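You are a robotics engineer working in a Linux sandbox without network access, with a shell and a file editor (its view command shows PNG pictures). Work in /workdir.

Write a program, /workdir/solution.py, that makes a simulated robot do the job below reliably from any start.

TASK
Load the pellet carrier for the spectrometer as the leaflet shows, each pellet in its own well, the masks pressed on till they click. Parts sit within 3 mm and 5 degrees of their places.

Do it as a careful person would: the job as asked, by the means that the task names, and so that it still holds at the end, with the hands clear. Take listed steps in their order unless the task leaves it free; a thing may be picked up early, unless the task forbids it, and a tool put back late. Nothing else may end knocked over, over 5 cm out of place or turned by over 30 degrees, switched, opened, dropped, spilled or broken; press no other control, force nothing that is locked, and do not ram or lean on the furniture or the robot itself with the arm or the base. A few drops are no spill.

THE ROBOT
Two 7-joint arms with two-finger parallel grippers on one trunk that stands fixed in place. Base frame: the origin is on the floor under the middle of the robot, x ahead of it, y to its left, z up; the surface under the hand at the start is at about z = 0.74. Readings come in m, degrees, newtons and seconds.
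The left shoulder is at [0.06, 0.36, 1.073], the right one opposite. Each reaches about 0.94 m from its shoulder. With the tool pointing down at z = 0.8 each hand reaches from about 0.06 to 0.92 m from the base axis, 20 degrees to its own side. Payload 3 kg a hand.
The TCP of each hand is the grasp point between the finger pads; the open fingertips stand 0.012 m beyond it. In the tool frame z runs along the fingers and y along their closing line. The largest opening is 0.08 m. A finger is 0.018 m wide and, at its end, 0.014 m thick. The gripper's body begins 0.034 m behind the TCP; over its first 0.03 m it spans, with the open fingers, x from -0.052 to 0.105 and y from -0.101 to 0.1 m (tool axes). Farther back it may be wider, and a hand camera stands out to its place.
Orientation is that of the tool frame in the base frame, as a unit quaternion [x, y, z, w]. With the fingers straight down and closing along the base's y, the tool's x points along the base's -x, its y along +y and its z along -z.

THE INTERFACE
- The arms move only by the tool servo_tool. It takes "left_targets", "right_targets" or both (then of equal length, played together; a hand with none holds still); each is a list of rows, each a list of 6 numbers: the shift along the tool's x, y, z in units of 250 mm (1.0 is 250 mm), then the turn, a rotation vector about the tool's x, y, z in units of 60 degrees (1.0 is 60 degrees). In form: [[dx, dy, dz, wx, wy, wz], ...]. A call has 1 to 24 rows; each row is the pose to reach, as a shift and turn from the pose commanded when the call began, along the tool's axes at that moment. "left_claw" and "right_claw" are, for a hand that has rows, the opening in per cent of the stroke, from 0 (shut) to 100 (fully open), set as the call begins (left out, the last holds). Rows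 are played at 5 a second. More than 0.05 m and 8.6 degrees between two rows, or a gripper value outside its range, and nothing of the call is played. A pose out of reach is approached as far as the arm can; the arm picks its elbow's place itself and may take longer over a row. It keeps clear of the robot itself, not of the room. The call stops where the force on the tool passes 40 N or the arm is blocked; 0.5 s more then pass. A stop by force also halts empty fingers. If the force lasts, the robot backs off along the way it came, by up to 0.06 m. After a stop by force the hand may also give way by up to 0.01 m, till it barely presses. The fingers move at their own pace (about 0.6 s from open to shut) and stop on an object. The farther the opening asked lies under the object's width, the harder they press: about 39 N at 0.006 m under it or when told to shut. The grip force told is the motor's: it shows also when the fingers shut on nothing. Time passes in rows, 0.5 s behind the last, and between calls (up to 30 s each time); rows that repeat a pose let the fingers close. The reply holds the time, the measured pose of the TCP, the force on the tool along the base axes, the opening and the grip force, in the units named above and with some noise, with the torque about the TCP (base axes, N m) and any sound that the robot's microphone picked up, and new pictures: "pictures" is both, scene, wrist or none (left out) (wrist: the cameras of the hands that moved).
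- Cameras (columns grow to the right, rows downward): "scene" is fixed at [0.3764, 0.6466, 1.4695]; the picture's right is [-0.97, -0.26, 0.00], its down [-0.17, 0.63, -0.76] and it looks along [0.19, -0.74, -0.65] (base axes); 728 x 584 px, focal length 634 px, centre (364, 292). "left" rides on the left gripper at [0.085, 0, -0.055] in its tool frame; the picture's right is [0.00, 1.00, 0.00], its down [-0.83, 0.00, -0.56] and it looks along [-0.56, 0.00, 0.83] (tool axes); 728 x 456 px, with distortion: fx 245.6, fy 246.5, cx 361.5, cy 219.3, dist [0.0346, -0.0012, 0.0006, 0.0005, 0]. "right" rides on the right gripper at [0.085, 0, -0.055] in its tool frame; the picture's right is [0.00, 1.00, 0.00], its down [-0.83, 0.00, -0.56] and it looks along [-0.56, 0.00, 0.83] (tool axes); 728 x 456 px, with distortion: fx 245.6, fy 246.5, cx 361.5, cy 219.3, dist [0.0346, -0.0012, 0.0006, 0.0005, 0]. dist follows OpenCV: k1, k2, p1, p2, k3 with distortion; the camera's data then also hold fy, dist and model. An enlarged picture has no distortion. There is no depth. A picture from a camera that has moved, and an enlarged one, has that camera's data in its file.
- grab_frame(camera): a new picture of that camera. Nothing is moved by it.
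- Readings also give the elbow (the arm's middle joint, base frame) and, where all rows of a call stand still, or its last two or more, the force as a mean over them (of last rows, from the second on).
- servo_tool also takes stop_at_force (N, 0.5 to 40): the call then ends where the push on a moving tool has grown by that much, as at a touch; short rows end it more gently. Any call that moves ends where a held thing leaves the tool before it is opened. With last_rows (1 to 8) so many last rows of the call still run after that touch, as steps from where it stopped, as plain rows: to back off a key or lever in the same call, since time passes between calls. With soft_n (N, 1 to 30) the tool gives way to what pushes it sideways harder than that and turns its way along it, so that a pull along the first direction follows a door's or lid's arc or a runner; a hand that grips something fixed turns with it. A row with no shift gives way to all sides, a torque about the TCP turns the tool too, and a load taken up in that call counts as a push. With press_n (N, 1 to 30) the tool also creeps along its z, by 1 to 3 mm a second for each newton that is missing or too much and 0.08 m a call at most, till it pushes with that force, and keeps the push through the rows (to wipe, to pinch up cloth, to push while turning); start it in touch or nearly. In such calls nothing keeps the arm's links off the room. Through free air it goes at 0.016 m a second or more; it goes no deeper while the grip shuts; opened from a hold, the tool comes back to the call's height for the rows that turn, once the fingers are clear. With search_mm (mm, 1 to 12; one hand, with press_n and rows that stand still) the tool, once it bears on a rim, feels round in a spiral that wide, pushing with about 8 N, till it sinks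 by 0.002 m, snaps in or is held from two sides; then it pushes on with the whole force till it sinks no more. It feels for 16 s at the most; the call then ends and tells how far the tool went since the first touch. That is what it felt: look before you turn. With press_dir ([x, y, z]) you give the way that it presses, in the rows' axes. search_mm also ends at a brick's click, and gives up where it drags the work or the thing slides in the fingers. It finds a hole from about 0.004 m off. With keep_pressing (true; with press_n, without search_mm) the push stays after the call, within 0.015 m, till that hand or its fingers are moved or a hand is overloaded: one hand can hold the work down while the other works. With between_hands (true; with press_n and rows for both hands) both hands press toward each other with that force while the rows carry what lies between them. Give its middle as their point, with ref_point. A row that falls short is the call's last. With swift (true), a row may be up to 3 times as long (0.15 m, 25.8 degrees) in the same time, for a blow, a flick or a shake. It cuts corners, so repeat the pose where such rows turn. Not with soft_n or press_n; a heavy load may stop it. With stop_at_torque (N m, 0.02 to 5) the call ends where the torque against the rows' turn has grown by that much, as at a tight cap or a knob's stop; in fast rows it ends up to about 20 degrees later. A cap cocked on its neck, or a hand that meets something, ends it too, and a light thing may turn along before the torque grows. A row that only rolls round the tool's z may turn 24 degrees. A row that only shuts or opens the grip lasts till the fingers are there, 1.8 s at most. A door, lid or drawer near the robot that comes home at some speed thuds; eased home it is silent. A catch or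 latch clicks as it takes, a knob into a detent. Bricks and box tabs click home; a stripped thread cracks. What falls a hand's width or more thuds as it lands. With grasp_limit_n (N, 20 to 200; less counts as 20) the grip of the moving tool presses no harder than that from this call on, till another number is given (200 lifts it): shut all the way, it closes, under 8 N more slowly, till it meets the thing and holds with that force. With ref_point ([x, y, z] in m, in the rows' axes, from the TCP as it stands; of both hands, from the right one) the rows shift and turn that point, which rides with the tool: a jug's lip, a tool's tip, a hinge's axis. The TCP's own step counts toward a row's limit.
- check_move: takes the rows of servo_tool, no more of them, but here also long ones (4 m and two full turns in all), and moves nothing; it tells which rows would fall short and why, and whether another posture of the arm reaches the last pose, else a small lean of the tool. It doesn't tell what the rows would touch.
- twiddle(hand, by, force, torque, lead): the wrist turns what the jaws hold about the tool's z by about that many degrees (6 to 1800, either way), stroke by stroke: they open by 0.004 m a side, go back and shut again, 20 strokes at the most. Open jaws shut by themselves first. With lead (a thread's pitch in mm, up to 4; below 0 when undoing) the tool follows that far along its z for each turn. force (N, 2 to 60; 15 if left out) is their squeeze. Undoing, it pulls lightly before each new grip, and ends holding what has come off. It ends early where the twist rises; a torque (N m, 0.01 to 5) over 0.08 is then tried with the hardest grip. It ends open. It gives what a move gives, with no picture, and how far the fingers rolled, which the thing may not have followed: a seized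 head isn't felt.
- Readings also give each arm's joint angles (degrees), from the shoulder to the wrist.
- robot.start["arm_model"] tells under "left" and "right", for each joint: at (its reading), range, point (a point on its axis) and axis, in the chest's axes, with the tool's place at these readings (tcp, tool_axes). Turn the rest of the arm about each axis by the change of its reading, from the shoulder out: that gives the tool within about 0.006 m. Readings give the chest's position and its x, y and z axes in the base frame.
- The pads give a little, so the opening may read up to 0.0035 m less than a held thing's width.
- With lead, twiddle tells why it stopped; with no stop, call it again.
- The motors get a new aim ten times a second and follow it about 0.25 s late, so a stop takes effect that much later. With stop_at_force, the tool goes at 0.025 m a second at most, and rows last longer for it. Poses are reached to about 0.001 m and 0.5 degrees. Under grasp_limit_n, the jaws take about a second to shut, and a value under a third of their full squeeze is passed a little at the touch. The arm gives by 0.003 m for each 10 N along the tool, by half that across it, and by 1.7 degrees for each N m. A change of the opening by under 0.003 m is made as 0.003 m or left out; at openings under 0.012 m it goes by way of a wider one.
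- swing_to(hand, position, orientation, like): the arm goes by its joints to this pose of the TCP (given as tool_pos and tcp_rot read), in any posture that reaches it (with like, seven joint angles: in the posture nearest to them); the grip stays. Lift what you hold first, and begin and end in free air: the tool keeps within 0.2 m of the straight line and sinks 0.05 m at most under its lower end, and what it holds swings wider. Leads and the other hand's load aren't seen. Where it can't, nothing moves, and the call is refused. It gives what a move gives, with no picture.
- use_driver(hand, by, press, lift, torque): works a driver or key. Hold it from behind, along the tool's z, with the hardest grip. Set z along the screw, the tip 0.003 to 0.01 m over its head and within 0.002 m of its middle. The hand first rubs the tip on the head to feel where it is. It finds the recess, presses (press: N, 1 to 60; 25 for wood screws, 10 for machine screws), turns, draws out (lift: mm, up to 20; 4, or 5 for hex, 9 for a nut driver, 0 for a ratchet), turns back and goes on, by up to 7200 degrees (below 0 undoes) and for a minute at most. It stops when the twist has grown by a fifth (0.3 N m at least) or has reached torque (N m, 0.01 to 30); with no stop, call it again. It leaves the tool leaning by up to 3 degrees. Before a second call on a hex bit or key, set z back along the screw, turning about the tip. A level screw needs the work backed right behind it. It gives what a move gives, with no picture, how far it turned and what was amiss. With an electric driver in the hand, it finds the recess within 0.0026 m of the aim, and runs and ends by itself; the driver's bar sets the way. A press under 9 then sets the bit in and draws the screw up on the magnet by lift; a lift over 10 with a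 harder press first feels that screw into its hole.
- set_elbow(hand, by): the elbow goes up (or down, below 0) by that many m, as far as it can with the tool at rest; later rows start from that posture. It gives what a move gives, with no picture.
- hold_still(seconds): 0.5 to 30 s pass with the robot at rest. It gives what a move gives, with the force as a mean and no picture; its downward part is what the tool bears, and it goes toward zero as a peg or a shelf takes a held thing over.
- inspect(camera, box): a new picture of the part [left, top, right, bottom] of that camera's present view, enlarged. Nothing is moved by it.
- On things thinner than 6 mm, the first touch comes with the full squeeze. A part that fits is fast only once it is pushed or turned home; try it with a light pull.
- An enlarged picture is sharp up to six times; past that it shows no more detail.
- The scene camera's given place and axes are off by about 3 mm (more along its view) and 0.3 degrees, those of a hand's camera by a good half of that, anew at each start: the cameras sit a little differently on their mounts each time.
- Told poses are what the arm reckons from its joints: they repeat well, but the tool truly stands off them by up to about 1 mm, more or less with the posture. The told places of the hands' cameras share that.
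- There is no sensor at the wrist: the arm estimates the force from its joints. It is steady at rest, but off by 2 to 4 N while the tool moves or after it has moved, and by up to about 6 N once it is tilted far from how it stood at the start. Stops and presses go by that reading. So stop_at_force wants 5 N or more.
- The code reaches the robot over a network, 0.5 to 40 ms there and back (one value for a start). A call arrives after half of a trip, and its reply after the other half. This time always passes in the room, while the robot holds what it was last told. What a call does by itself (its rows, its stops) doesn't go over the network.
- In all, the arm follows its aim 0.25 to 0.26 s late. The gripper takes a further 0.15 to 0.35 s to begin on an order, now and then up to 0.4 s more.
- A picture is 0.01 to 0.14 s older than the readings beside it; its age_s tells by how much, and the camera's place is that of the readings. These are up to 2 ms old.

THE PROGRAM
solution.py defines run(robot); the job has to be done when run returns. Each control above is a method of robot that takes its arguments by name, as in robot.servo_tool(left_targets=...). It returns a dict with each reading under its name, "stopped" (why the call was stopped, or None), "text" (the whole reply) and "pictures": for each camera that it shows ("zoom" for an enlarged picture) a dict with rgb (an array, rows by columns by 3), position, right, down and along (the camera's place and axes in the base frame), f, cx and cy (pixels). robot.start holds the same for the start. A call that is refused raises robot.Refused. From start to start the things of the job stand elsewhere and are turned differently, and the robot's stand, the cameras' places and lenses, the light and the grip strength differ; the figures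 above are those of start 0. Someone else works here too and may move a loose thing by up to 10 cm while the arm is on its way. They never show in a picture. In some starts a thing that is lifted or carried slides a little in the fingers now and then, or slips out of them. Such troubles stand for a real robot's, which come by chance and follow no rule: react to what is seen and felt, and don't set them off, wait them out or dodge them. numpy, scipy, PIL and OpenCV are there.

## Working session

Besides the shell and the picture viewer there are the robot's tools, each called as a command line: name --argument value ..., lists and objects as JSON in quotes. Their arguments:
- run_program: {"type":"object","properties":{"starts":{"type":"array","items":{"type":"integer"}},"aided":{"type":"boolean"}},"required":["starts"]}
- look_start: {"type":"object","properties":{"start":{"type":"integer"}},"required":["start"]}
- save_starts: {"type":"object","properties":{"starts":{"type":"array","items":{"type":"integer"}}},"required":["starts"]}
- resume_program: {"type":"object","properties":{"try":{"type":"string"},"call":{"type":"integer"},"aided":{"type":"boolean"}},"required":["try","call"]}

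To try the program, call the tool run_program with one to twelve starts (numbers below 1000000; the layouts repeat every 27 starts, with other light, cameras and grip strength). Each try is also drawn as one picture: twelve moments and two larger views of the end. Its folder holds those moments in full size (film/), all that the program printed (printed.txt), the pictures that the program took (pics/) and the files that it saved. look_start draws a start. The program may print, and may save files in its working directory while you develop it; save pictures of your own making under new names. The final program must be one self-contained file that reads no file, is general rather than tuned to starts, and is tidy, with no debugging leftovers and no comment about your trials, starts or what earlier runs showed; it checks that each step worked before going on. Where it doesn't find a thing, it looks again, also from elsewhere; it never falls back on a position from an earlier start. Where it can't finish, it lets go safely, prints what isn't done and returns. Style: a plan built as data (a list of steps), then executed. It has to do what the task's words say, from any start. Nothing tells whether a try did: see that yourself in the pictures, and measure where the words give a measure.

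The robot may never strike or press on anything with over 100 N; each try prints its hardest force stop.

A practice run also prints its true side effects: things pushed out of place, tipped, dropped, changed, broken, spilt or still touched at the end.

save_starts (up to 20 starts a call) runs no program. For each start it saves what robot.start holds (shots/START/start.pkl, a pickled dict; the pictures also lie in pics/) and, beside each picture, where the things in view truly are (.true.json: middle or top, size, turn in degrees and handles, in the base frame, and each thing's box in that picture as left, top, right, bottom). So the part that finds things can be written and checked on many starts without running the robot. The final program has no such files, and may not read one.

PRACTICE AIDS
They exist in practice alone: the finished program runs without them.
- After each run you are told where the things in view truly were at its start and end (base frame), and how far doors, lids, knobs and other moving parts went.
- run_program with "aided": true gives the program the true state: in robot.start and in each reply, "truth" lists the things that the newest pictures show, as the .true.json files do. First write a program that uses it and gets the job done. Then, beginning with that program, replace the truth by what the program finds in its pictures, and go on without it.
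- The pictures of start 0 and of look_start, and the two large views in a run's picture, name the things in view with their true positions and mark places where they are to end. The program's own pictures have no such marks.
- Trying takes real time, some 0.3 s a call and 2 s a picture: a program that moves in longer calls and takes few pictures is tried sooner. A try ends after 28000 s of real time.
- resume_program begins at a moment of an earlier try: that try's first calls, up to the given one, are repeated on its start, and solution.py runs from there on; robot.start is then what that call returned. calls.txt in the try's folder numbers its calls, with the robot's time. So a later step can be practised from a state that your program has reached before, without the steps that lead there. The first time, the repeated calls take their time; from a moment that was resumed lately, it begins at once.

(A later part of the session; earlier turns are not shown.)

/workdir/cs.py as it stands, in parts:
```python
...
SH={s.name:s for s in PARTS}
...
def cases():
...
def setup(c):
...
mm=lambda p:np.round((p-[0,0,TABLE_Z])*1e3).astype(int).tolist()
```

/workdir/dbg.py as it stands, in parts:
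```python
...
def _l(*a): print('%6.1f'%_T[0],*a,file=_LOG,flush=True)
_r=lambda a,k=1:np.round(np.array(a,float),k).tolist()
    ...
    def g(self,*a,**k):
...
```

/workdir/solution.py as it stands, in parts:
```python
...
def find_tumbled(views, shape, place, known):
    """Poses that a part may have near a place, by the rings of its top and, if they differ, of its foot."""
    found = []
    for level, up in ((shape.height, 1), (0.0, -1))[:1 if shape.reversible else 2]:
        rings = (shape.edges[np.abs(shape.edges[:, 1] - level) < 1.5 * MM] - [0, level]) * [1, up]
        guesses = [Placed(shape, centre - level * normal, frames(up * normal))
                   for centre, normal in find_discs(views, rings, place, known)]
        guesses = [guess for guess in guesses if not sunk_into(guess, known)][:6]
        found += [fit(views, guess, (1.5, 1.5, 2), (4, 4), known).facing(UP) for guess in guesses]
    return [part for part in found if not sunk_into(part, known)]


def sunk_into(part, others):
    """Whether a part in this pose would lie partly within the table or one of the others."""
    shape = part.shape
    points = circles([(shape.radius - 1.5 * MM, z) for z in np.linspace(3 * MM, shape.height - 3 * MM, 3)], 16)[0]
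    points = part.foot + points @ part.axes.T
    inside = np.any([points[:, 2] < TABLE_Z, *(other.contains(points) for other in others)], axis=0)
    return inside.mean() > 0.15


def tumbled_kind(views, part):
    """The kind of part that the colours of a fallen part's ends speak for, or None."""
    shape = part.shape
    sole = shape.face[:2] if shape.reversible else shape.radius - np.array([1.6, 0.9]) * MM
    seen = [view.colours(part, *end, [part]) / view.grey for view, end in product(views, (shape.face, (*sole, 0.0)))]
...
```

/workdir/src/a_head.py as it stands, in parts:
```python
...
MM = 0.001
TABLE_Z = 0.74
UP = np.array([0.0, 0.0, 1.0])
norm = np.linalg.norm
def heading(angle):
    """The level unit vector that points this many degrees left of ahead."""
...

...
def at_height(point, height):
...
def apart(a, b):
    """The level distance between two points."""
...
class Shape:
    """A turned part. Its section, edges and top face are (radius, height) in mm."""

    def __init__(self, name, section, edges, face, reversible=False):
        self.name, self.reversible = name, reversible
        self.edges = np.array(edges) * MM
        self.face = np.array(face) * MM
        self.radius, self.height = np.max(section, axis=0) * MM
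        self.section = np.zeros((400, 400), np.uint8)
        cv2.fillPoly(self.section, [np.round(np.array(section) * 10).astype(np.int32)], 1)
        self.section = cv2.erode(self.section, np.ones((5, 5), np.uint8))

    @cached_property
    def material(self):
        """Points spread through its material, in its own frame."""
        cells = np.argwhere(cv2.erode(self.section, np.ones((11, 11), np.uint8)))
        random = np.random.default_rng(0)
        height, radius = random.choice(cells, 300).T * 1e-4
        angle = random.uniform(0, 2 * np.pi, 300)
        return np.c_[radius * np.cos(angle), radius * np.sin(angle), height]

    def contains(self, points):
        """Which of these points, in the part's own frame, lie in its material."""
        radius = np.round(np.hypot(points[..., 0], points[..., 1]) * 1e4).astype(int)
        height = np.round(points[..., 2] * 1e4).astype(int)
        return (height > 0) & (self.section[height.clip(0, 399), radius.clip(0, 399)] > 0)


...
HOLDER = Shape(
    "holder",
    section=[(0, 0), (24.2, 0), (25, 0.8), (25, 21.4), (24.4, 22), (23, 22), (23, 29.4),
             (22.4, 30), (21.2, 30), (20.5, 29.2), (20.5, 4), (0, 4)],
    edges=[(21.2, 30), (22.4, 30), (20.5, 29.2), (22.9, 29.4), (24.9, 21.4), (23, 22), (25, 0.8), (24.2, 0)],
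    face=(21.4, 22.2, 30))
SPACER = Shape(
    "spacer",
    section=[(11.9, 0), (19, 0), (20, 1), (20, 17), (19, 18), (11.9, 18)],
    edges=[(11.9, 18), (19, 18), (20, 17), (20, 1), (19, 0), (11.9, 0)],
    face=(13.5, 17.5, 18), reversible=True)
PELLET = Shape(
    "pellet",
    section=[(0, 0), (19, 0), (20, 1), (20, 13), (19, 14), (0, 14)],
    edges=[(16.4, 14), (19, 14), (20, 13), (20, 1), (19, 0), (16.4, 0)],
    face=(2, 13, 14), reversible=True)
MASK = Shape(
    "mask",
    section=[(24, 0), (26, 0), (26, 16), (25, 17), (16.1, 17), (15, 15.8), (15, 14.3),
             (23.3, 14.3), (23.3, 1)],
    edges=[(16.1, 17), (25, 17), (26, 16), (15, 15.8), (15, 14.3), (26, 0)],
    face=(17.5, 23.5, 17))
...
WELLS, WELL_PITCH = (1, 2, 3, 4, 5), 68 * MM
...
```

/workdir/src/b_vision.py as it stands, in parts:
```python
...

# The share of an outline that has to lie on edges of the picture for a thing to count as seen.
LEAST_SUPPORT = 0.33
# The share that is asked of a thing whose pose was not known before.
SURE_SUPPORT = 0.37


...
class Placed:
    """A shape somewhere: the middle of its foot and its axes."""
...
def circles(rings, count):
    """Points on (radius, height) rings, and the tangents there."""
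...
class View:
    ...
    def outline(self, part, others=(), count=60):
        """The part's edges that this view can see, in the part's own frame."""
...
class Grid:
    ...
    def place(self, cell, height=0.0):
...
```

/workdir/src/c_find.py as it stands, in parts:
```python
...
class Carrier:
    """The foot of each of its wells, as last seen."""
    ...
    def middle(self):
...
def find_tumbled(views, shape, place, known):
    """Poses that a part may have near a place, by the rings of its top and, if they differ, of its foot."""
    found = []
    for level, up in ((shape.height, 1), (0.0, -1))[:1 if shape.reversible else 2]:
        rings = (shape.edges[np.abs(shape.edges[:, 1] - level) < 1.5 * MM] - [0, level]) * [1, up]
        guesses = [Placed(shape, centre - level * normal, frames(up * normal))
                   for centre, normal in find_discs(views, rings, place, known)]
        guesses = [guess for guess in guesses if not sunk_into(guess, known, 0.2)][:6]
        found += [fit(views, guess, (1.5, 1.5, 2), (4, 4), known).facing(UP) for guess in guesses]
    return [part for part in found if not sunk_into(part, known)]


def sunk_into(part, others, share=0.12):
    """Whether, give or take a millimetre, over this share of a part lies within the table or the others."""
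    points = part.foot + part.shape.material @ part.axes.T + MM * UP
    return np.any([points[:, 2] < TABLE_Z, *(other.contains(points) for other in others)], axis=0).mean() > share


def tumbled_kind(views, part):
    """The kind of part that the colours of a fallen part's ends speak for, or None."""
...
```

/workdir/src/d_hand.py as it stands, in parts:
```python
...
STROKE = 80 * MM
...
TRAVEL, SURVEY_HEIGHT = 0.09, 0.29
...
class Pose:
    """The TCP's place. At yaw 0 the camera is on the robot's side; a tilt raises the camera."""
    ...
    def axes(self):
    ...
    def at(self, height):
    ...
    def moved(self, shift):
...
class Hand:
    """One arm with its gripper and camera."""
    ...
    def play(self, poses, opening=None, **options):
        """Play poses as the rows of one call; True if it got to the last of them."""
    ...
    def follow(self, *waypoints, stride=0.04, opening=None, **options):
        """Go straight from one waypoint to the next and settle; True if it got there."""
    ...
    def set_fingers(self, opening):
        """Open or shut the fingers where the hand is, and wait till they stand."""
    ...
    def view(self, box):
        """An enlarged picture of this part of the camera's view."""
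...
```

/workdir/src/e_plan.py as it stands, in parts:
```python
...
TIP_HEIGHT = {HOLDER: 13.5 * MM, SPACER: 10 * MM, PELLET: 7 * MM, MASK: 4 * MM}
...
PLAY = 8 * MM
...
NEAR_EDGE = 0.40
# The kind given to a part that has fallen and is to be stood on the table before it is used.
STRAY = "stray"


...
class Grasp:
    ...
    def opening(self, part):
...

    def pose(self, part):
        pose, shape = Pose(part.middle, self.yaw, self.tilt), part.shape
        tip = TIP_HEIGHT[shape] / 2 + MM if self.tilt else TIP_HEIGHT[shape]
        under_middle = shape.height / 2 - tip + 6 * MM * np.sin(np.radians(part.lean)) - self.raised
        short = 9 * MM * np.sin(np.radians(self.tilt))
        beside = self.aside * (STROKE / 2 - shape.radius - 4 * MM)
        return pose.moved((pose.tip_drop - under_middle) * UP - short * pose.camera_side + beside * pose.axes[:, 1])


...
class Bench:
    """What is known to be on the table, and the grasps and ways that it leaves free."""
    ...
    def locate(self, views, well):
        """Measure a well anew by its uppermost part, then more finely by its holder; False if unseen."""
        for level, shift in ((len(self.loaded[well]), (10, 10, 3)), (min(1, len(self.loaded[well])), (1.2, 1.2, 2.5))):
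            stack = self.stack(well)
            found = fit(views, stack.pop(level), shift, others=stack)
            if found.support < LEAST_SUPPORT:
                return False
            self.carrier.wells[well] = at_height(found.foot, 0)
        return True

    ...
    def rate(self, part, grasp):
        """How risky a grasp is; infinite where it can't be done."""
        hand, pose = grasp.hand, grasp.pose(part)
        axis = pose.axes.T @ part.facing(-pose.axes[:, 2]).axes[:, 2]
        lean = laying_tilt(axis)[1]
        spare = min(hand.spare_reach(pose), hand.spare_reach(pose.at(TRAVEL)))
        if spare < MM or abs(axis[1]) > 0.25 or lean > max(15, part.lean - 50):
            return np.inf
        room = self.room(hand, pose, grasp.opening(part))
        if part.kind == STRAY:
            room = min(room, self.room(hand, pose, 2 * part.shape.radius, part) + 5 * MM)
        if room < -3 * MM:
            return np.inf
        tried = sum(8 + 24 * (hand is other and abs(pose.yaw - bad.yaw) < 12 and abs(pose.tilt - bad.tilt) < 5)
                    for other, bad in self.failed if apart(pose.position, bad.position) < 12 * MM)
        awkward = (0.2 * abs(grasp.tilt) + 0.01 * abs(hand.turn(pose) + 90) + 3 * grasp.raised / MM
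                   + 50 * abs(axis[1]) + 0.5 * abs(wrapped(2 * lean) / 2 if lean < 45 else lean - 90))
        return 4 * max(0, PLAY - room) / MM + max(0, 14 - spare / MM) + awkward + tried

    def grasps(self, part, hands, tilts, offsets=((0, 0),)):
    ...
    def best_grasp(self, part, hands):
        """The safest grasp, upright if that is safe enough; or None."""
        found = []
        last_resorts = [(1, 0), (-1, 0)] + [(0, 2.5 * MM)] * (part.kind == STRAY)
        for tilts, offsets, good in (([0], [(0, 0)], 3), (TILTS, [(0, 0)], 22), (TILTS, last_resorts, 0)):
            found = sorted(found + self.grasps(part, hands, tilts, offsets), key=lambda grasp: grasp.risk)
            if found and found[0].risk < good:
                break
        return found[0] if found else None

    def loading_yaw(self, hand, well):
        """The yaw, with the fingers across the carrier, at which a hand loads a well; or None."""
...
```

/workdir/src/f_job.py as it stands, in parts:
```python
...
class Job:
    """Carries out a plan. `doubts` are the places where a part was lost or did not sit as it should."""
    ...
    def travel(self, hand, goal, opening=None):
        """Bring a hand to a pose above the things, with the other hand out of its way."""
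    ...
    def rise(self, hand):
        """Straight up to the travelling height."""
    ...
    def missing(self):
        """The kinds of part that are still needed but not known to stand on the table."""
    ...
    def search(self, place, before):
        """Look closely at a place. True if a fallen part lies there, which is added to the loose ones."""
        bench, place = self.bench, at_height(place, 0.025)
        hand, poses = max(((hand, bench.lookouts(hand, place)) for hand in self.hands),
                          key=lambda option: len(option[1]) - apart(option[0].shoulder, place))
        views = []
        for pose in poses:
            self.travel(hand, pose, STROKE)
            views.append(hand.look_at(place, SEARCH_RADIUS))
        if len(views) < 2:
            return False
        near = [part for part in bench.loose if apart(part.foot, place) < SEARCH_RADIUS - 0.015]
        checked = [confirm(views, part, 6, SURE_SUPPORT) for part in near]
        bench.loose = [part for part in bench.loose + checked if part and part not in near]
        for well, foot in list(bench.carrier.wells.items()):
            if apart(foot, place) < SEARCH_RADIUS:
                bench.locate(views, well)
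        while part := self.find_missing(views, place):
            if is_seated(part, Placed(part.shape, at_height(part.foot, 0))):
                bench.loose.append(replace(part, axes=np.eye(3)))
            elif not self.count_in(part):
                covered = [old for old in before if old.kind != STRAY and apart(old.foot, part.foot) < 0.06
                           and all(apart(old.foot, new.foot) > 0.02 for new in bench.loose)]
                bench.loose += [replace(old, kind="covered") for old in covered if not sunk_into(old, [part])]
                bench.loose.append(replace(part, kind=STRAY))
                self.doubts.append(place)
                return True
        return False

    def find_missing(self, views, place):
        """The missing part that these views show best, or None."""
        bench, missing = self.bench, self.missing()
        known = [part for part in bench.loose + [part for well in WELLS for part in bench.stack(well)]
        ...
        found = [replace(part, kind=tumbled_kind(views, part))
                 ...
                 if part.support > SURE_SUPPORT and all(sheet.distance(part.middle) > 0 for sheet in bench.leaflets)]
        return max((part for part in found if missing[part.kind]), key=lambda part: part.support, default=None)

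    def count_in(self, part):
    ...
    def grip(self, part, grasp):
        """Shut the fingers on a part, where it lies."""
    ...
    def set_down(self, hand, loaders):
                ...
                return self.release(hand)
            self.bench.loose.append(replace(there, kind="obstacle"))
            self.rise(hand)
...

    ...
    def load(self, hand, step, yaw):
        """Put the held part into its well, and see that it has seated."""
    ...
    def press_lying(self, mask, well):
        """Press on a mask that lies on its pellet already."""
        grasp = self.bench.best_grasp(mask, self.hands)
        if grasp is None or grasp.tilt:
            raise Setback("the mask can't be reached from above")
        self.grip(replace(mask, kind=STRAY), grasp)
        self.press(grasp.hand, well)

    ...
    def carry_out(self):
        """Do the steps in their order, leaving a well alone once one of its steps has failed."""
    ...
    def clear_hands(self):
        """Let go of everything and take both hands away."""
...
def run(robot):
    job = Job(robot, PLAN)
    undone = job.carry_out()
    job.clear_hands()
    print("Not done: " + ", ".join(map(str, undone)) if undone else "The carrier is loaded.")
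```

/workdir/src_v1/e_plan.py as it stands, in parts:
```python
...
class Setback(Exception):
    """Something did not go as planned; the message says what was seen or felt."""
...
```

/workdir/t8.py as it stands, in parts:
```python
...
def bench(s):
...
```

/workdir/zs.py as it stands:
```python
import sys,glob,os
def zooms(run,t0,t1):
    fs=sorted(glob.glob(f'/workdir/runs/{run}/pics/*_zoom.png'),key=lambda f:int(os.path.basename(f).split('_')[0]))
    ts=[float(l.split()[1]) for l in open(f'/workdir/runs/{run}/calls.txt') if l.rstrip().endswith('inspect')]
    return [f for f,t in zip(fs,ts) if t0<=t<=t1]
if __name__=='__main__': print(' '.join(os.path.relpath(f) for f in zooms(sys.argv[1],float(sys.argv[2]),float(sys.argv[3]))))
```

View /workdir/pics/m1.png

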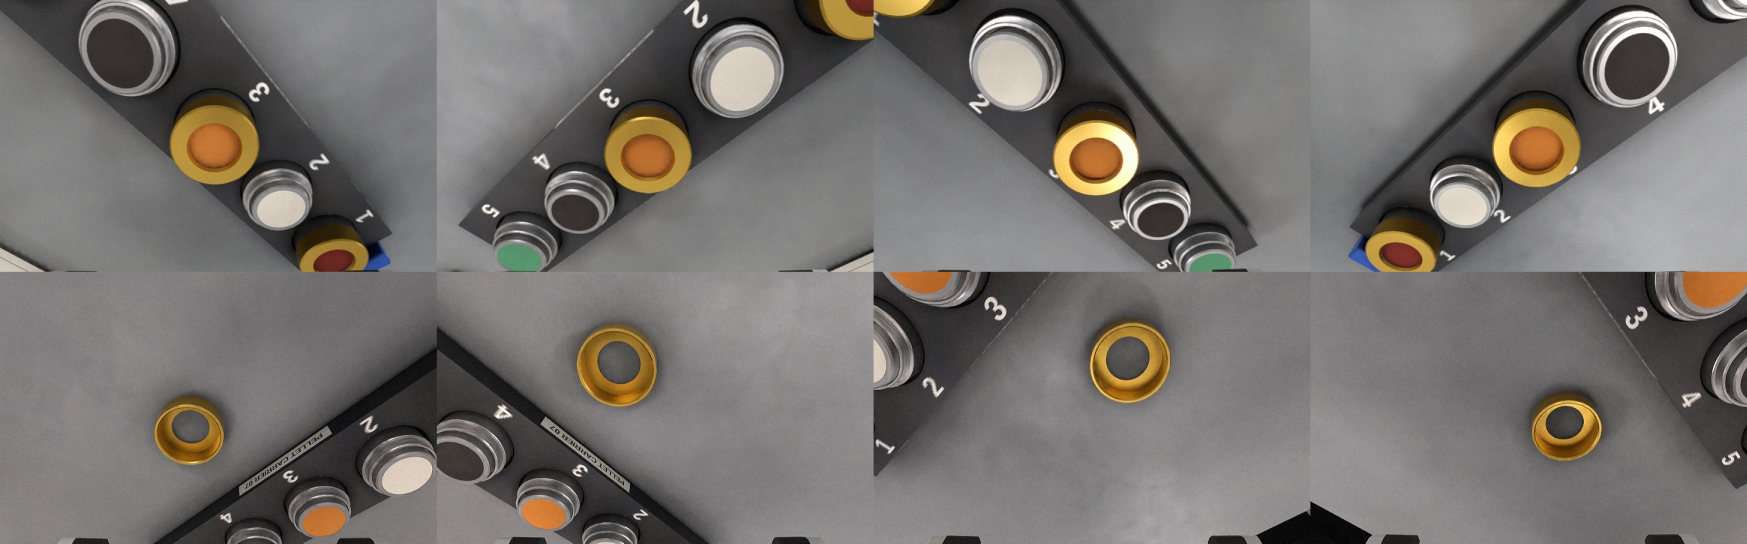

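```bash
cd /workdir && cat > sub.py <<'E'
def sub(f,a,b):
    f='/workdir/src/'+f
    s=open(f).read(); assert s.count(a)==1,(f,a,s.count(a)); open(f,'w').write(s.replace(a,b))
E
python - <<'E'
from sub import sub
sub('e_plan.py','''    def pose(self, part):
        pose, shape = Pose(part.middle, self.yaw, self.tilt), part.shape
        tip = TIP_HEIGHT[shape] / 2 + MM if self.tilt else TIP_HEIGHT[shape]
        under_middle = shape.height / 2 - tip + 6 * MM * np.sin(np.radians(part.lean)) - self.raised
        short = 9 * MM * np.sin(np.radians(self.tilt))
        beside = self.aside * (STROKE / 2 - shape.radius - 4 * MM)
        return pose.moved((pose.tip_drop - under_middle) * UP - short * pose.camera_side + beside * pose.axes[:, 1])
''','''    def depth(self, part):
        """How far the fingertips reach under the part's middle."""
        tip = TIP_HEIGHT[part.shape] / 2 + MM if self.tilt else TIP_HEIGHT[part.shape]
        return part.shape.height / 2 - tip + 6 * MM * np.sin(np.radians(part.lean)) - self.raised

    def pose(self, part):
        pose = Pose(part.middle, self.yaw, self.tilt)
        short = 9 * MM * np.sin(np.radians(self.tilt)) * pose.camera_side
        beside = self.aside * (STROKE / 2 - part.shape.radius - 4 * MM) * pose.axes[:, 1]
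        return pose.moved((pose.tip_drop - self.depth(part)) * UP - short + beside)
''')
sub('e_plan.py','''        if spare < MM or abs(axis[1]) > 0.25 or lean > max(15, part.lean - 50):
            return np.inf
        room = self.room(hand, pose, grasp.opening(part))
        if part.kind == STRAY:
            room = min(room, self.room(hand, pose, 2 * part.shape.radius, part) + 5 * MM)
        if room < -3 * MM:
            return np.inf
''','''        bite = grasp.depth(part) + part.shape.height / 2 * abs(part.axes[2, 2])
        if spare < MM or bite < 4 * MM or abs(axis[1]) > 0.25 or lean > max(15, part.lean - 50):
            return np.inf
        room = self.room(hand, pose, grasp.opening(part))
        room_shut = self.room(hand, pose, 2 * part.shape.radius, part) if part.kind == STRAY else PLAY
        if room < -3 * MM or room_shut < -6 * MM:
            return np.inf
        cramped = (4 * max(0, PLAY - room) + 15 * max(0, MM - room_shut) + max(0, 14 * MM - spare)) / MM
''')
sub('e_plan.py','''        return 4 * max(0, PLAY - room) / MM + max(0, 14 - spare / MM) + awkward + tried
''','''        return cramped + awkward + tried
''')
sub('e_plan.py','''        last_resorts = [(1, 0), (-1, 0)] + [(0, 2.5 * MM)] * (part.kind == STRAY)
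''','''        last_resorts = [(0, 2.5 * MM), (0, 5 * MM), (0, 7 * MM)] if part.kind == STRAY else [(1, 0), (-1, 0)]
''')
sub('f_job.py','''        grasp = self.bench.best_grasp(mask, self.hands)
        if grasp is None or grasp.tilt:
            raise Setback("the mask can't be reached from above")
        self.grip(replace(mask, kind=STRAY), grasp)
''','''        mask = replace(mask, kind=STRAY)
        grasp = self.bench.best_grasp(mask, self.hands)
        if grasp is None or grasp.tilt:
            raise Setback("the mask can't be reached from above")
        self.grip(mask, grasp)
''')
E
cat > t27.py <<'E'
from cs import *
C=cases(); R=pickle.load(open('t26.pkl','rb'))
class FR:
    def __init__(s,n): s.start=pickle.load(open(f'shots/{n}/start.pkl','rb'))
H=[Hand(FR(0),k) for k in ('left','right')]
for i,out in R:
    out=[o for o in sorted(out,key=lambda o:-o[0]) if o[5]<0.19]
    if not out or i in range(168,178) or i in range(184,195) or i>215: continue
    c=C[i]; o=out[0]
    b=Bench(); b.carrier=Carrier(dict(c['wells'])); b.loaded={w:[SH[n] for n in v] for w,v in c['loaded'].items()}
    p=Placed(SH[o[1]],o[6],o[7],kind=STRAY)
    b.loose=[Placed(SH[n],f,kind='x') for n,f in c['loose'] if apart(f,p.foot)>0.03]+[p]
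    t0=time.time(); g=b.best_grasp(p,H)
    if g is None or g.risk>25 or g.raised: print(i,c['run'],o[1:4],'%.1fs'%(time.time()-t0),g and 'tilt %d raised %.1f risk %.0f room %.1f shut %.1f'%(g.tilt,g.raised*1e3,g.risk,b.room(g.hand,g.pose(p),g.opening(p))*1e3,b.room(g.hand,g.pose(p),2*p.shape.radius,p)*1e3),flush=True)
E
python t27.py
```

```text
3 014_start3 ('holder', [596, 37, 24], 1) 2.8s tilt 0 raised 5.0 risk 21 room 6.6 shut 6.6
7 014_start3 ('holder', [594, -98, 23], 0) 2.3s tilt 0 raised 7.0 risk 23 room 7.5 shut 7.5
8 014_start3 ('spacer', [621, -135, 38], 32) 2.3s tilt 0 raised 5.0 risk 42 room 1.4 shut 1.4
15 014_start4 ('holder', [647, 63, 24], 1) 2.9s tilt 0 raised 5.0 risk 21 room 6.6 shut 6.6
19 014_start4 ('holder', [647, -72, 24], 0) 2.8s tilt 0 raised 5.0 risk 20 room 6.8 shut 6.8
25 014_start7 ('holder', [647, 13, 24], 1) 2.6s tilt 0 raised 7.0 risk 21 room 8.0 shut 8.3
32 014_start7 ('spacer', [700, 47, 19], 40) 1.6s tilt 0 raised 0.0 risk 25 room 2.0 shut 2.2
37 014_start8 ('holder', [597, 163, 23], 0) 2.6s tilt 0 raised 7.0 risk 23 room 7.5 shut 7.5
38 014_start8 ('holder', [597, 95, 23], 1) 2.4s tilt 0 raised 7.0 risk 23 room 7.6 shut 7.6
42 014_start8 ('holder', [598, -42, 23], 1) 2.5s tilt 0 raised 7.0 risk 24 room 7.4 shut 7.4
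43 014_start8 ('pellet', [619, 194, 37], 34) 2.0s tilt 25 raised 2.5 risk 47 room 1.5 shut 1.3
49 017_start12 ('spacer', [597, -54, 43], 33) 2.9s tilt 0 raised 5.0 risk 22 room 6.5 shut 6.5
77 017_start13 ('holder', [611, 84, 24], 1) 2.5s tilt 0 raised 5.0 risk 21 room 6.6 shut 6.6
79 017_start13 ('pellet', [609, 17, 38], 12) 6.3s tilt 0 raised 2.5 risk 44 room 1.7 shut 0.6
111 017_start28 ('spacer', [593, 24, 42], 35) 2.4s tilt 0 raised 5.0 risk 26 room 5.7 shut 5.2
117 017_start28 ('pellet', [593, 23, 37], 1) 2.0s tilt 0 raised 2.5 risk 44 room 2.3 shut 0.1
118 017_start28 ('pellet', [592, -40, 44], 24) 2.9s tilt 0 raised 2.5 risk 20 room 5.1 shut 5.1
137 020_start31 ('spacer', [647, -141, 41], 23) 3.0s tilt 0 raised 5.0 risk 23 room 6.0 shut 5.4
141 020_start31 ('pellet', [625, 109, 42], 63) 1.6s tilt -15 raised 7.0 risk 49 room 2.0 shut 2.0
160 020_start38 ('holder', [647, 181, 34], 90) 1.1s tilt -32 raised 7.0 risk 41 room 6.2 shut 6.2
167 020_start38 ('pellet', [648, 45, 38], 1) 2.1s tilt 0 raised 2.5 risk 26 room 3.4 shut 1.5
178 020_start54 ('holder', [614, -167, 24], 1) 2.9s tilt 0 raised 7.0 risk 22 room 8.0 shut 8.0
179 020_start54 ('spacer', [614, -167, 21], 1) 2.7s tilt 0 raised 2.5 risk 118 room 3.0 shut -4.9
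182 020_start54 ('pellet', [614, -235, 37], 0) 2.0s tilt 0 raised 2.5 risk 29 room 3.1 shut 0.9
183 020_start54 ('pellet', [614, -235, 38], 17) 4.2s tilt 0 raised 2.5 risk 54 room 2.7 shut -0.6
195 020_start63 ('holder', [597, -242, 25], 1) 2.2s tilt 0 raised 5.0 risk 19 room 7.0 shut 7.0
197 020_start63 ('spacer', [648, -163, 20], 51) 1.5s tilt 43 raised 2.5 risk 24 room 6.6 shut 6.6
201 020_start63 ('pellet', [626, -8, 37], 30) 2.7s tilt 25 raised 2.5 risk 48 room 2.3 shut 2.2
213 020_start63 ('mask', [526, -190, 26], 90) 1.2s tilt -32 raised 7.0 risk 92 room -0.4 shut -0.2
215 020_start63 ('mask', [526, -190, 26], 90) 1.2s tilt -32 raised 7.0 risk 82 room 0.3 shut 0.3
```

```bash
cd /workdir && python - <<'E'
from sub import sub
sub('e_plan.py','bite < 4 * MM','bite < 3.5 * MM')
sub('e_plan.py','[(0, 2.5 * MM), (0, 5 * MM), (0, 7 * MM)]','[(0, 3 * MM), (0, 5 * MM), (0, 7 * MM)]')
sub('e_plan.py','(10, 10, 3))','(14, 14, 3))')
E
grep -h SETBACK runs/0{08,09,10,11,13,16}_start*/log.txt 2>/dev/null | sed 's/^ *[0-9.]* SETBACK//' | sort | uniq -c | sort -rn; ls -d runs/0{08,09,10,11,13,16}_start* | wc -l; grep SETBACK runs/0*/log.txt | grep "not where" | cut -c1-140
```

```text
      7  load well 3 is not where it was
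      7  attempt well 3 is not where it was
      3  load the holder met something over the well
      3  attempt the holder met something over the well
      3  advance Setback('the pellet has slipped out of the fingers')
      1  pick the right hand fell short of its goal
      1  load well 1 is not where it was
      1  load the spacer is not in the fingers as it was taken
      1  load the pellet is not in the fingers as it was taken
      1  load the left hand was stopped on its way: stopped in row 4 (left hand): the held thing left the tool; the commanded pose is now the measured one
      1  load the holder is not in the fingers as it was taken
      1  load the holder has slid too far in the fingers
      1  load the holder did not go into its place
      1  load Setback('the mask has slipped out of the fingers')
      1  load Setback('the mask has slid too far in the fingers')
      1  load Setback('the holder has slipped out of the fingers')
      1  load Setback('the holder has slid too far in the fingers')
      1  grip Setback('the spacer is not where it was')
      1  grip Setback('the mask is not where it was')
      1  grip Setback('the holder is not where it was')
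      1  attempt well 1 is not where it was
      1  attempt the spacer is not in the fingers as it was taken
      1  attempt the right hand fell short of its goal
      1  attempt the pellet is not in the fingers as it was taken
      1  attempt the left hand was stopped on its way: stopped in row 4 (left hand): the held thing left the tool; the commanded pose is now the measured one
      1  attempt the holder is not in the fingers as it was taken
      1  attempt the holder has slid too far in the fingers
      1  attempt the holder did not go into its place
      1  advance Setback('the spacer has slipped out of the fingers')
13
runs/011_start0/log.txt: 978.2 SETBACK load well 3 is not where it was
runs/011_start0/log.txt: 978.2 SETBACK attempt well 3 is not where it was
runs/011_start0/log.txt:1129.6 SETBACK load well 3 is not where it was
runs/011_start0/log.txt:1129.6 SETBACK attempt well 3 is not where it was
runs/011_start0/log.txt:1276.3 SETBACK load well 3 is not where it was
runs/011_start0/log.txt:1276.3 SETBACK attempt well 3 is not where it was
runs/011_start0/log.txt:1406.9 SETBACK load well 3 is not where it was
runs/011_start0/log.txt:1406.9 SETBACK attempt well 3 is not where it was
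runs/011_start0/log.txt:1548.6 SETBACK load well 3 is not where it was
runs/011_start0/log.txt:1548.6 SETBACK attempt well 3 is not where it was
runs/011_start0/log.txt:1692.0 SETBACK load well 3 is not where it was
runs/011_start0/log.txt:1692.0 SETBACK attempt well 3 is not where it was
runs/011_start0/log.txt:1837.5 SETBACK load well 3 is not where it was
runs/011_start0/log.txt:1837.5 SETBACK attempt well 3 is not where it was
runs/011_start10/log.txt: 677.9 SETBACK load well 1 is not where it was
runs/011_start10/log.txt: 677.9 SETBACK attempt well 1 is not where it was
runs/013_start0/log.txt: 578.8 SETBACK grip Setback('the mask is not where it was')
runs/013_start1/log.txt: 270.3 SETBACK grip Setback('the spacer is not where it was')
runs/013_start10/log.txt: 149.7 SETBACK grip Setback('the holder is not where it was')
runs/014_start7/log.txt:  91.7 SETBACK grip Setback('the holder is not where it was')
runs/017_start12/log.txt:2289.5 SETBACK grip Setback('the mask is not where it was')
runs/017_start12/log.txt:2424.3 SETBACK grip Setback('the mask is not where it was')
runs/017_start12/log.txt:2490.6 SETBACK grip Setback('the mask is not where it was')
runs/017_start12/log.txt:2622.6 SETBACK grip Setback('the mask is not where it was')
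runs/017_start12/log.txt:2692.4 SETBACK grip Setback('the mask is not where it was')
runs/017_start12/log.txt:2753.3 SETBACK grip Setback('the mask is not where it was')
runs/017_start12/log.txt:2827.6 SETBACK grip Setback('the mask is not where it was')
runs/017_start12/log.txt:2905.1 SETBACK grip Setback('the mask is not where it was')
runs/017_start12/log.txt:2959.3 SETBACK grip Setback('the mask is not where it was')
runs/017_start12/log.txt:3021.3 SETBACK grip Setback('the mask is not where it was')
runs/017_start12/log.txt:3090.1 SETBACK grip Setback('the mask is not where it was')
runs/017_start12/log.txt:3165.3 SETBACK grip Setback('the mask is not where it was')
runs/017_start12/log.txt:3226.7 SETBACK grip Setback('the mask is not where it was')
runs/017_start12/log.txt:3293.8 SETBACK grip Setback('the mask is not where it was')
runs/017_start12/log.txt:3354.1 SETBACK grip Setback('the mask is not where it was')
runs/017_start28/log.txt:1622.3 SETBACK grip Setback('the mask is not where it was')
runs/017_start28/log.txt:1804.7 SETBACK grip Setback('the mask is not where it was')
runs/017_start28/log.txt:1892.1 SETBACK grip Setback('the mask is not where it was')
runs/017_start28/log.txt:1963.5 SETBACK grip Setback('the mask is not where it was')
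runs/017_start28/log.txt:2264.9 SETBACK grip Setback('the mask is not where it was')
runs/017_start28/log.txt:2338.8 SETBACK grip Setback('the mask is not where it was')
runs/017_start28/log.txt:2409.8 SETBACK grip Setback('the mask is not where it was')
runs/017_start28/log.txt:2478.9 SETBACK grip Setback('the mask is not where it was')
runs/017_start28/log.txt:2538.6 SETBACK grip Setback('the mask is not where it was')
runs/017_start28/log.txt:2606.8 SETBACK grip Setback('the mask is not where it was')
runs/017_start28/log.txt:2669.9 SETBACK grip Setback('the mask is not where it was')
runs/017_start28/log.txt:2725.6 SETBACK grip Setback('the mask is not where it was')
runs/017_start28/log.txt:2797.6 SETBACK grip Setback('the mask is not where it was')
runs/017_start28/log.txt:2864.0 SETBACK grip Setback('the mask is not where it was')
runs/017_start28/log.txt:2919.4 SETBACK grip Setback('the mask is not where it was')
runs/017_start28/log.txt:2987.3 SETBACK grip Setback('the mask is not where it was')
runs/020_start31/log.txt: 832.5 SETBACK grip Setback('the pellet is not where it was')
runs/020_start31/log.txt: 919.4 SETBACK load Setback('well 1 is not where it was')
```

```bash
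cd /workdir && python - <<'E'
from sub import sub
sub('f_job.py','''                bench.loose.append(replace(part, kind=STRAY))
                self.doubts.append(place)
                return True
        return False
''','''                part.kind = STRAY
                bench.loose.append(part)
                if bench.best_grasp(part, self.hands):
                    self.doubts.append(place)
                    return True
                part.kind = OBSTACLE
        return False
''')
sub('f_job.py','replace(old, kind="covered")','replace(old, kind=OBSTACLE)')
sub('f_job.py','replace(there, kind="obstacle")','replace(there, kind=OBSTACLE)')
sub('f_job.py','''"""Look closely at a place. True if a fallen part lies there, which is added to the loose ones."""''','''"""Look closely at a place, and note the parts there. True if one has fallen and can be taken."""''')
sub('e_plan.py','''# The kind given to a part that has fallen and is to be stood on the table before it is used.
STRAY = "stray"
''','''# The kinds given to a fallen part, to be stood on the table before it is used, and to a thing to keep off.
STRAY, OBSTACLE = "stray", "obstacle"
''')
sub('f_job.py','''    undone = job.carry_out()
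    job.clear_hands()
''','''    try:
        undone = job.carry_out()
    finally:
        job.clear_hands()
''')
E
sleep 420; cat t23.out
```

```text
(no output)
```

```bash
cd /workdir && while pgrep -f t23.py >/dev/null; do sleep 5; done; cat t23.out; python t24.py | cut -c1-170
```

```text
real	12m20.636s
user	22m16.720s
sys	1m0.794s
7 014_start3 610.5 {'holder': 1} holder [594.5, -97.9, 23.2] lean 0 sup 0.52 -> | 0.52 holder 0 [595, -98, 20] 171 holder
55 017_start12 810.9 {'black': 1} black [597.9, 83.8, 37.2] lean 175 sup 0.54 ->
59 017_start12 1234.8 {'black': 1} black [596.4, 82.8, 37.5] lean 171 sup 0.55 -> | 0.26 pellet 0 [631, 84, 29] 88 black
61 017_start12 1329.8 {} None -> | 0.39 pellet 0 [607, 42, 13] 81 black
72 017_start12 2243.8 {} None -> | 0.72 mask 0 [670, 43, 9] 180 mask
73 017_start12 2316.8 {} None -> | 0.72 mask 0 [670, 43, 9] 180 mask
74 017_start12 2447.7 {} None -> | 0.74 mask 0 [670, 43, 9] 180 mask
75 017_start12 2647.0 {} None -> | 0.75 mask 0 [670, 43, 9] 180 mask
88 017_start27 140.4 {'black': 1} black [726.1, -351.0, 6.5] lean 0 sup 0.62 -> | 0.23 pellet 0 [652, -317, 18] 78 black
99 017_start27 1186.5 {'black': 1} None -> | 0.50 pellet 0 [582, -198, 41] 90 black
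100 017_start27 1229.5 {'black': 1} None -> | 0.41 pellet 0 [581, -199, 42] 89 black
127 017_start28 1830.3 {} None -> | 0.74 mask 0 [666, -120, 8] 180 mask
128 017_start28 1920.0 {} None -> | 0.77 mask 0 [713, 33, 7] 180 mask
132 017_start28 2293.9 {} None -> | 0.77 mask 0 [712, 33, 7] 180 mask
159 020_start38 125.8 {'holder': 1} None -> | 0.41 holder 0 [648, 181, 34] 90 holder
176 020_start38 1566.4 {'red': 1} None -> | 0.63 pellet 0 [690, 42, 38] 0 red
177 020_start38 1591.6 {'red': 1} red [690.3, 42.7, 41.0] lean 11 sup 0.41 -> | 0.64 pellet 0 [690, 42, 38] 0 red
178 020_start54 153.7 {'holder': 1} holder [614.3, -167.1, 23.7] lean 1 sup 0.50 -> | 0.55 holder 0 [615, -168, 20] 171 holder
190 020_start54 1287.9 {'red': 1, 'white': 1, 'orange': 1} None -> | 0.56 pellet 0 [720, -172, 5] 1 orange
191 020_start54 1310.5 {'red': 1} None -> | 0.53 pellet 0 [748, -265, 7] 1 white
192 020_start54 1340.5 {'red': 1} red [674.5, -227.8, 39.3] lean 15 sup 0.41 -> | 0.45 pellet 0 [720, -173, 7] 5 orange
193 020_start54 1423.0 {'red': 1, 'white': 1} red [672.5, -228.9, 39.0] lean 15 sup 0.42 -> | 0.55 pellet 0 [748, -265, 6] 1 white
194 020_start54 1503.5 {'red': 1, 'white': 1, 'orange': 1} red [678.5, -224.0, 37.9] lean 0 sup 0.60 -> | 0.55 pellet 0 [724, -170, 7] 1 orange
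214 020_start63 1854.7 {'mask': 1} None -> | 0.45 mask 0 [526, -190, 26] 90 mask
220 019_start6 105.7 {'holder': 1} holder wheel -> | 0.46 holder 0 [460, 142, 25] 90 holder
221 019_start6 150.2 {'holder': 1} holder flipped -> | 0.66 holder 0 [467, 148, 15] 179 holder
222 019_start6 212.3 {'white': 1} white wheel -> | 0.51 pellet 0 [484, -351, 19] 85 white
223 019_start6 251.3 {'white': 1} white flipped -> | 0.58 pellet 0 [505, -356, 7] 0 white
224 019_start6 302.1 {'spacer': 1} spacer wheel -> | 0.56 spacer 0 [444, 238, 21] 90 spacer
good 85 [(0.38, 'm'), (0.39, 'm'), (0.4, 'm'), (0.41, 'm'), (0.43, 'm'), (0.44, 'h'), (0.45, 'm'), (0.45, 'm'), (0.46, 'm'), (0.48, 'm'), (0.48, 'p'), (0.48, 'p')]
neg 111 [0.26, 0.27, 0.27, 0.28, 0.29, 0.29, 0.29, 0.31, 0.33, 0.35]
holder [0.48, 0.49, 0.5, 0.5, 0.5, 0.51, 0.51, 0.52, 0.53, 0.53, 0.53, 0.54, 0.54, 0.55] 15
spacer [0.59, 0.61, 0.61, 0.63, 0.64, 0.65, 0.66, 0.66, 0.66, 0.66, 0.67, 0.67, 0.67, 0.67] 27
pellet [0.5, 0.53, 0.54, 0.55, 0.56, 0.56, 0.57, 0.58, 0.59, 0.59, 0.61, 0.61, 0.62, 0.62] 29
mask [0.64, 0.64, 0.64, 0.65, 0.65, 0.66, 0.66, 0.69, 0.71] 9
```

```bash
cd /workdir && cat > t28.py <<'E'
import os; os.environ['OMP_NUM_THREADS']='1'; os.environ['OPENBLAS_NUM_THREADS']='1'
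from cs import *
from multiprocessing import Pool
cv2.setNumThreads(0)
C=cases(); R=dict(pickle.load(open('t26.pkl','rb')))
def one(i):
    c=C[i]; vs,place,job,known,ch=setup(c)
    ps=[Placed(SH[o[1]],o[6],o[7],o[0]) for o in R[i]]
    if i in (7,178,4,15,19,25,37,38,42,77,195): ps+=[p for p in find_tumbled(vs,HOLDER,place,known) if p.support>0.33]
    out=[(round(p.support,2),sum(len(v.outline(p,known)[0]) for v in vs),p.shape.name,mm(p.middle),round(p.lean),tumbled_kind(vs,p)) for p in ps]
    return i,[o for o in out if o[5]]
if __name__=='__main__':
    pickle.dump(Pool(2).map(one,list(R),1),open('t28.pkl','wb'))
E
time python t28.py; cat > t29.py <<'E'
from cs import *
C=cases()
for i,out in pickle.load(open('t28.pkl','rb')):
    out=[o for o in out if o[0]>=0.37]
    if not out: continue
    a=max(out,key=lambda o:o[0]); ev=lambda o:(o[0]-0.3)*o[1]; b=max(out,key=ev)
    diff=lambda a,b: norm(np.subtract(a[3],b[3]))>3 or abs(a[4]-b[4])>8
    r=[o for o in out if diff(o,b)]; r=max(r,key=ev) if r else None
    if diff(a,b) or (r and ev(r)>0.6*ev(b)): print(i,C[i]['res'],'| sup',a[:5],'| ev %.0f'%ev(b),b[:5],'| 2nd',r and (round(ev(r)),r[:5]))
E
python t29.py | sed 's/, /,/g'
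```

```text
81 mask [612.5,155.1,44.0] lean 14 sup 0.61 | sup (0.68,332,'mask',[612,155,43],167) | ev 376 (0.61,1212,'mask',[612,155,44],13) | 2nd (126,(0.68,332,'mask',[612,155,43],167))
84 mask [611.0,84.5,40.2] lean 0 sup 0.61 | sup (0.66,343,'mask',[611,84,39],180) | ev 378 (0.61,1218,'mask',[611,84,40],0) | 2nd (123,(0.66,343,'mask',[611,84,39],180))
150 mask [639.3,-144.5,40.2] lean 144 sup 0.60 | sup (0.59,383,'mask',[639,-145,40],144) | ev 295 (0.55,1179,'mask',[639,-145,41],36) | 2nd (114,(0.59,392,'mask',[640,-145,41],144))
154 mask [647.2,-4.7,39.8] lean 180 sup 0.70 | sup (0.7,345,'mask',[647,-5,40],180) | ev 353 (0.59,1216,'mask',[647,-5,41],0) | 2nd (138,(0.7,345,'mask',[647,-5,40],180))
178 holder [614.3,-167.1,23.7] lean 1 sup 0.50 | sup (0.55,523,'holder',[615,-168,20],171) | ev 248 (0.5,1240,'holder',[614,-167,24],1) | 2nd (131,(0.55,523,'holder',[615,-168,20],171))
192 red [674.5,-227.8,39.3] lean 15 sup 0.41 | sup (0.45,616,'pellet',[720,-173,7],5) | ev 92 (0.45,616,'pellet',[720,-173,7],5) | 2nd (72,(0.42,602,'pellet',[748,-265,5],4))
194 red [678.5,-224.0,37.9] lean 0 sup 0.60 | sup (0.55,726,'pellet',[724,-170,7],1) | ev 182 (0.55,726,'pellet',[724,-170,7],1) | 2nd (155,(0.52,703,'pellet',[749,-265,7],1))
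207 mask [605.7,-243.9,42.1] lean 147 sup 0.63 | sup (0.63,399,'mask',[606,-244,42],147) | ev 316 (0.57,1170,'mask',[606,-244,43],33) | 2nd (132,(0.63,399,'mask',[606,-244,42],147))
211 mask [597.4,-173.1,39.6] lean 180 sup 0.67 | sup (0.66,344,'mask',[597,-173,40],180) | ev 390 (0.62,1219,'mask',[597,-173,41],0) | 2nd (124,(0.66,344,'mask',[597,-173,40],180))
real	1m40.457s
user	3m13.247s
sys	0m4.849s
```

```bash
cd /workdir && python - <<'E'
from sub import sub
sub('a_head.py','''    @cached_property
    def material(self):
        """Points spread through its material, in its own frame."""
        cells = np.argwhere(cv2.erode(self.section, np.ones((11, 11), np.uint8)))
        random = np.random.default_rng(0)
        height, radius = random.choice(cells, 300).T * 1e-4
        angle = random.uniform(0, 2 * np.pi, 300)
        return np.c_[radius * np.cos(angle), radius * np.sin(angle), height]

''','')
sub('c_find.py','''def sunk_into(part, others, share=0.12):
    """Whether, give or take a millimetre, over this share of a part lies within the table or the others."""
    points = part.foot + part.shape.material @ part.axes.T + MM * UP
    return np.any([points[:, 2] < TABLE_Z, *(other.contains(points) for other in others)], axis=0).mean() > share
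''','''def sunk_into(part, others):
    """Whether a part in this pose would lie partly within the table or one of the others."""
    shape = part.shape
    points = circles([(shape.radius - 1.5 * MM, z) for z in np.linspace(3 * MM, shape.height - 3 * MM, 3)], 16)[0]
    points = part.foot + points @ part.axes.T
    inside = np.any([points[:, 2] < TABLE_Z, *(other.contains(points) for other in others)], axis=0)
    return inside.mean() > 0.15


def evidence(views, part, known):
    """How much edge of the pictures a part accounts for, beyond what any outline meets by chance."""
    return (part.support - CHANCE_SUPPORT) * sum(len(view.outline(part, known)[0]) for view in views)
''')
sub('c_find.py','if not sunk_into(guess, known, 0.2)][:6]','if not sunk_into(guess, known)][:6]')
sub('b_vision.py','''# The share of an outline that has to lie on edges of the picture for a thing to count as seen.
LEAST_SUPPORT = 0.33
# The share that is asked of a thing whose pose was not known before.
SURE_SUPPORT = 0.37
''','''# A thing's support is the share of its outline that lies on edges of the picture. This much can come
# by chance, this much confirms a thing where it is expected, and this much shows one anywhere.
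CHANCE_SUPPORT, LEAST_SUPPORT, SURE_SUPPORT = 0.3, 0.33, 0.37
''')
sub('f_job.py','''        return max((part for part in found if missing[part.kind]), key=lambda part: part.support, default=None)
''','''        found = [part for part in found if missing[part.kind]]
        return max(found, key=lambda part: evidence(views, part, known), default=None)
''')
E
cat > x8.py <<'E'


# ---- development only: let pellets and masks fall into or onto other wells
_rng=[None]; _arm=[None]; _LEFT={HOLDER:0,SPACER:1,PELLET:2,MASK:2}; _P=0.6
_take=Hand.take
def _tk(self,part):
    _take(self,part)
    if _rng[0] is None: _rng[0]=np.random.default_rng(int(self.lens['rgb'].sum())%1000003)
    _arm[0]=part.kind!=STRAY and _rng[0].random()<_P and _LEFT[part.shape]>0
Hand.take=_tk
_lower=Job.lower_into
def _lw(self,hand,step,yaw):
    if _arm[0]:
        _arm[0]=False; _LEFT[step.shape]-=1; r=_rng[0]; c=self.bench.carrier
        foot=c.wells[step.well]
        ws=[w for w in WELLS if w!=step.well and self.bench.loading_yaw(hand,w) is not None]
        if step.shape is SPACER: ws=[w for w in ws if w<step.well] or ws
        spot=c.wells[r.choice(ws)]+r.uniform(0,0.003)*heading(r.uniform(0,360))
        self.travel(hand,Pose(at_height(spot,TRAVEL),yaw))
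        hand.follow(hand.pose.at(0.07))
        _l('INJECT',step,_r((spot-foot)*1e3,0))
        held,hand.held=hand.held,None
        hand.set_fingers(2*held.shape.radius+0.012); self.rise(hand); hand.set_fingers(0); hand.held=held; hand.play([hand.pose])
    return _lower(self,hand,step,yaw)
Job.lower_into=_lw
E
./mk.sh dbg.py x8.py
```

```text
(no output)
```

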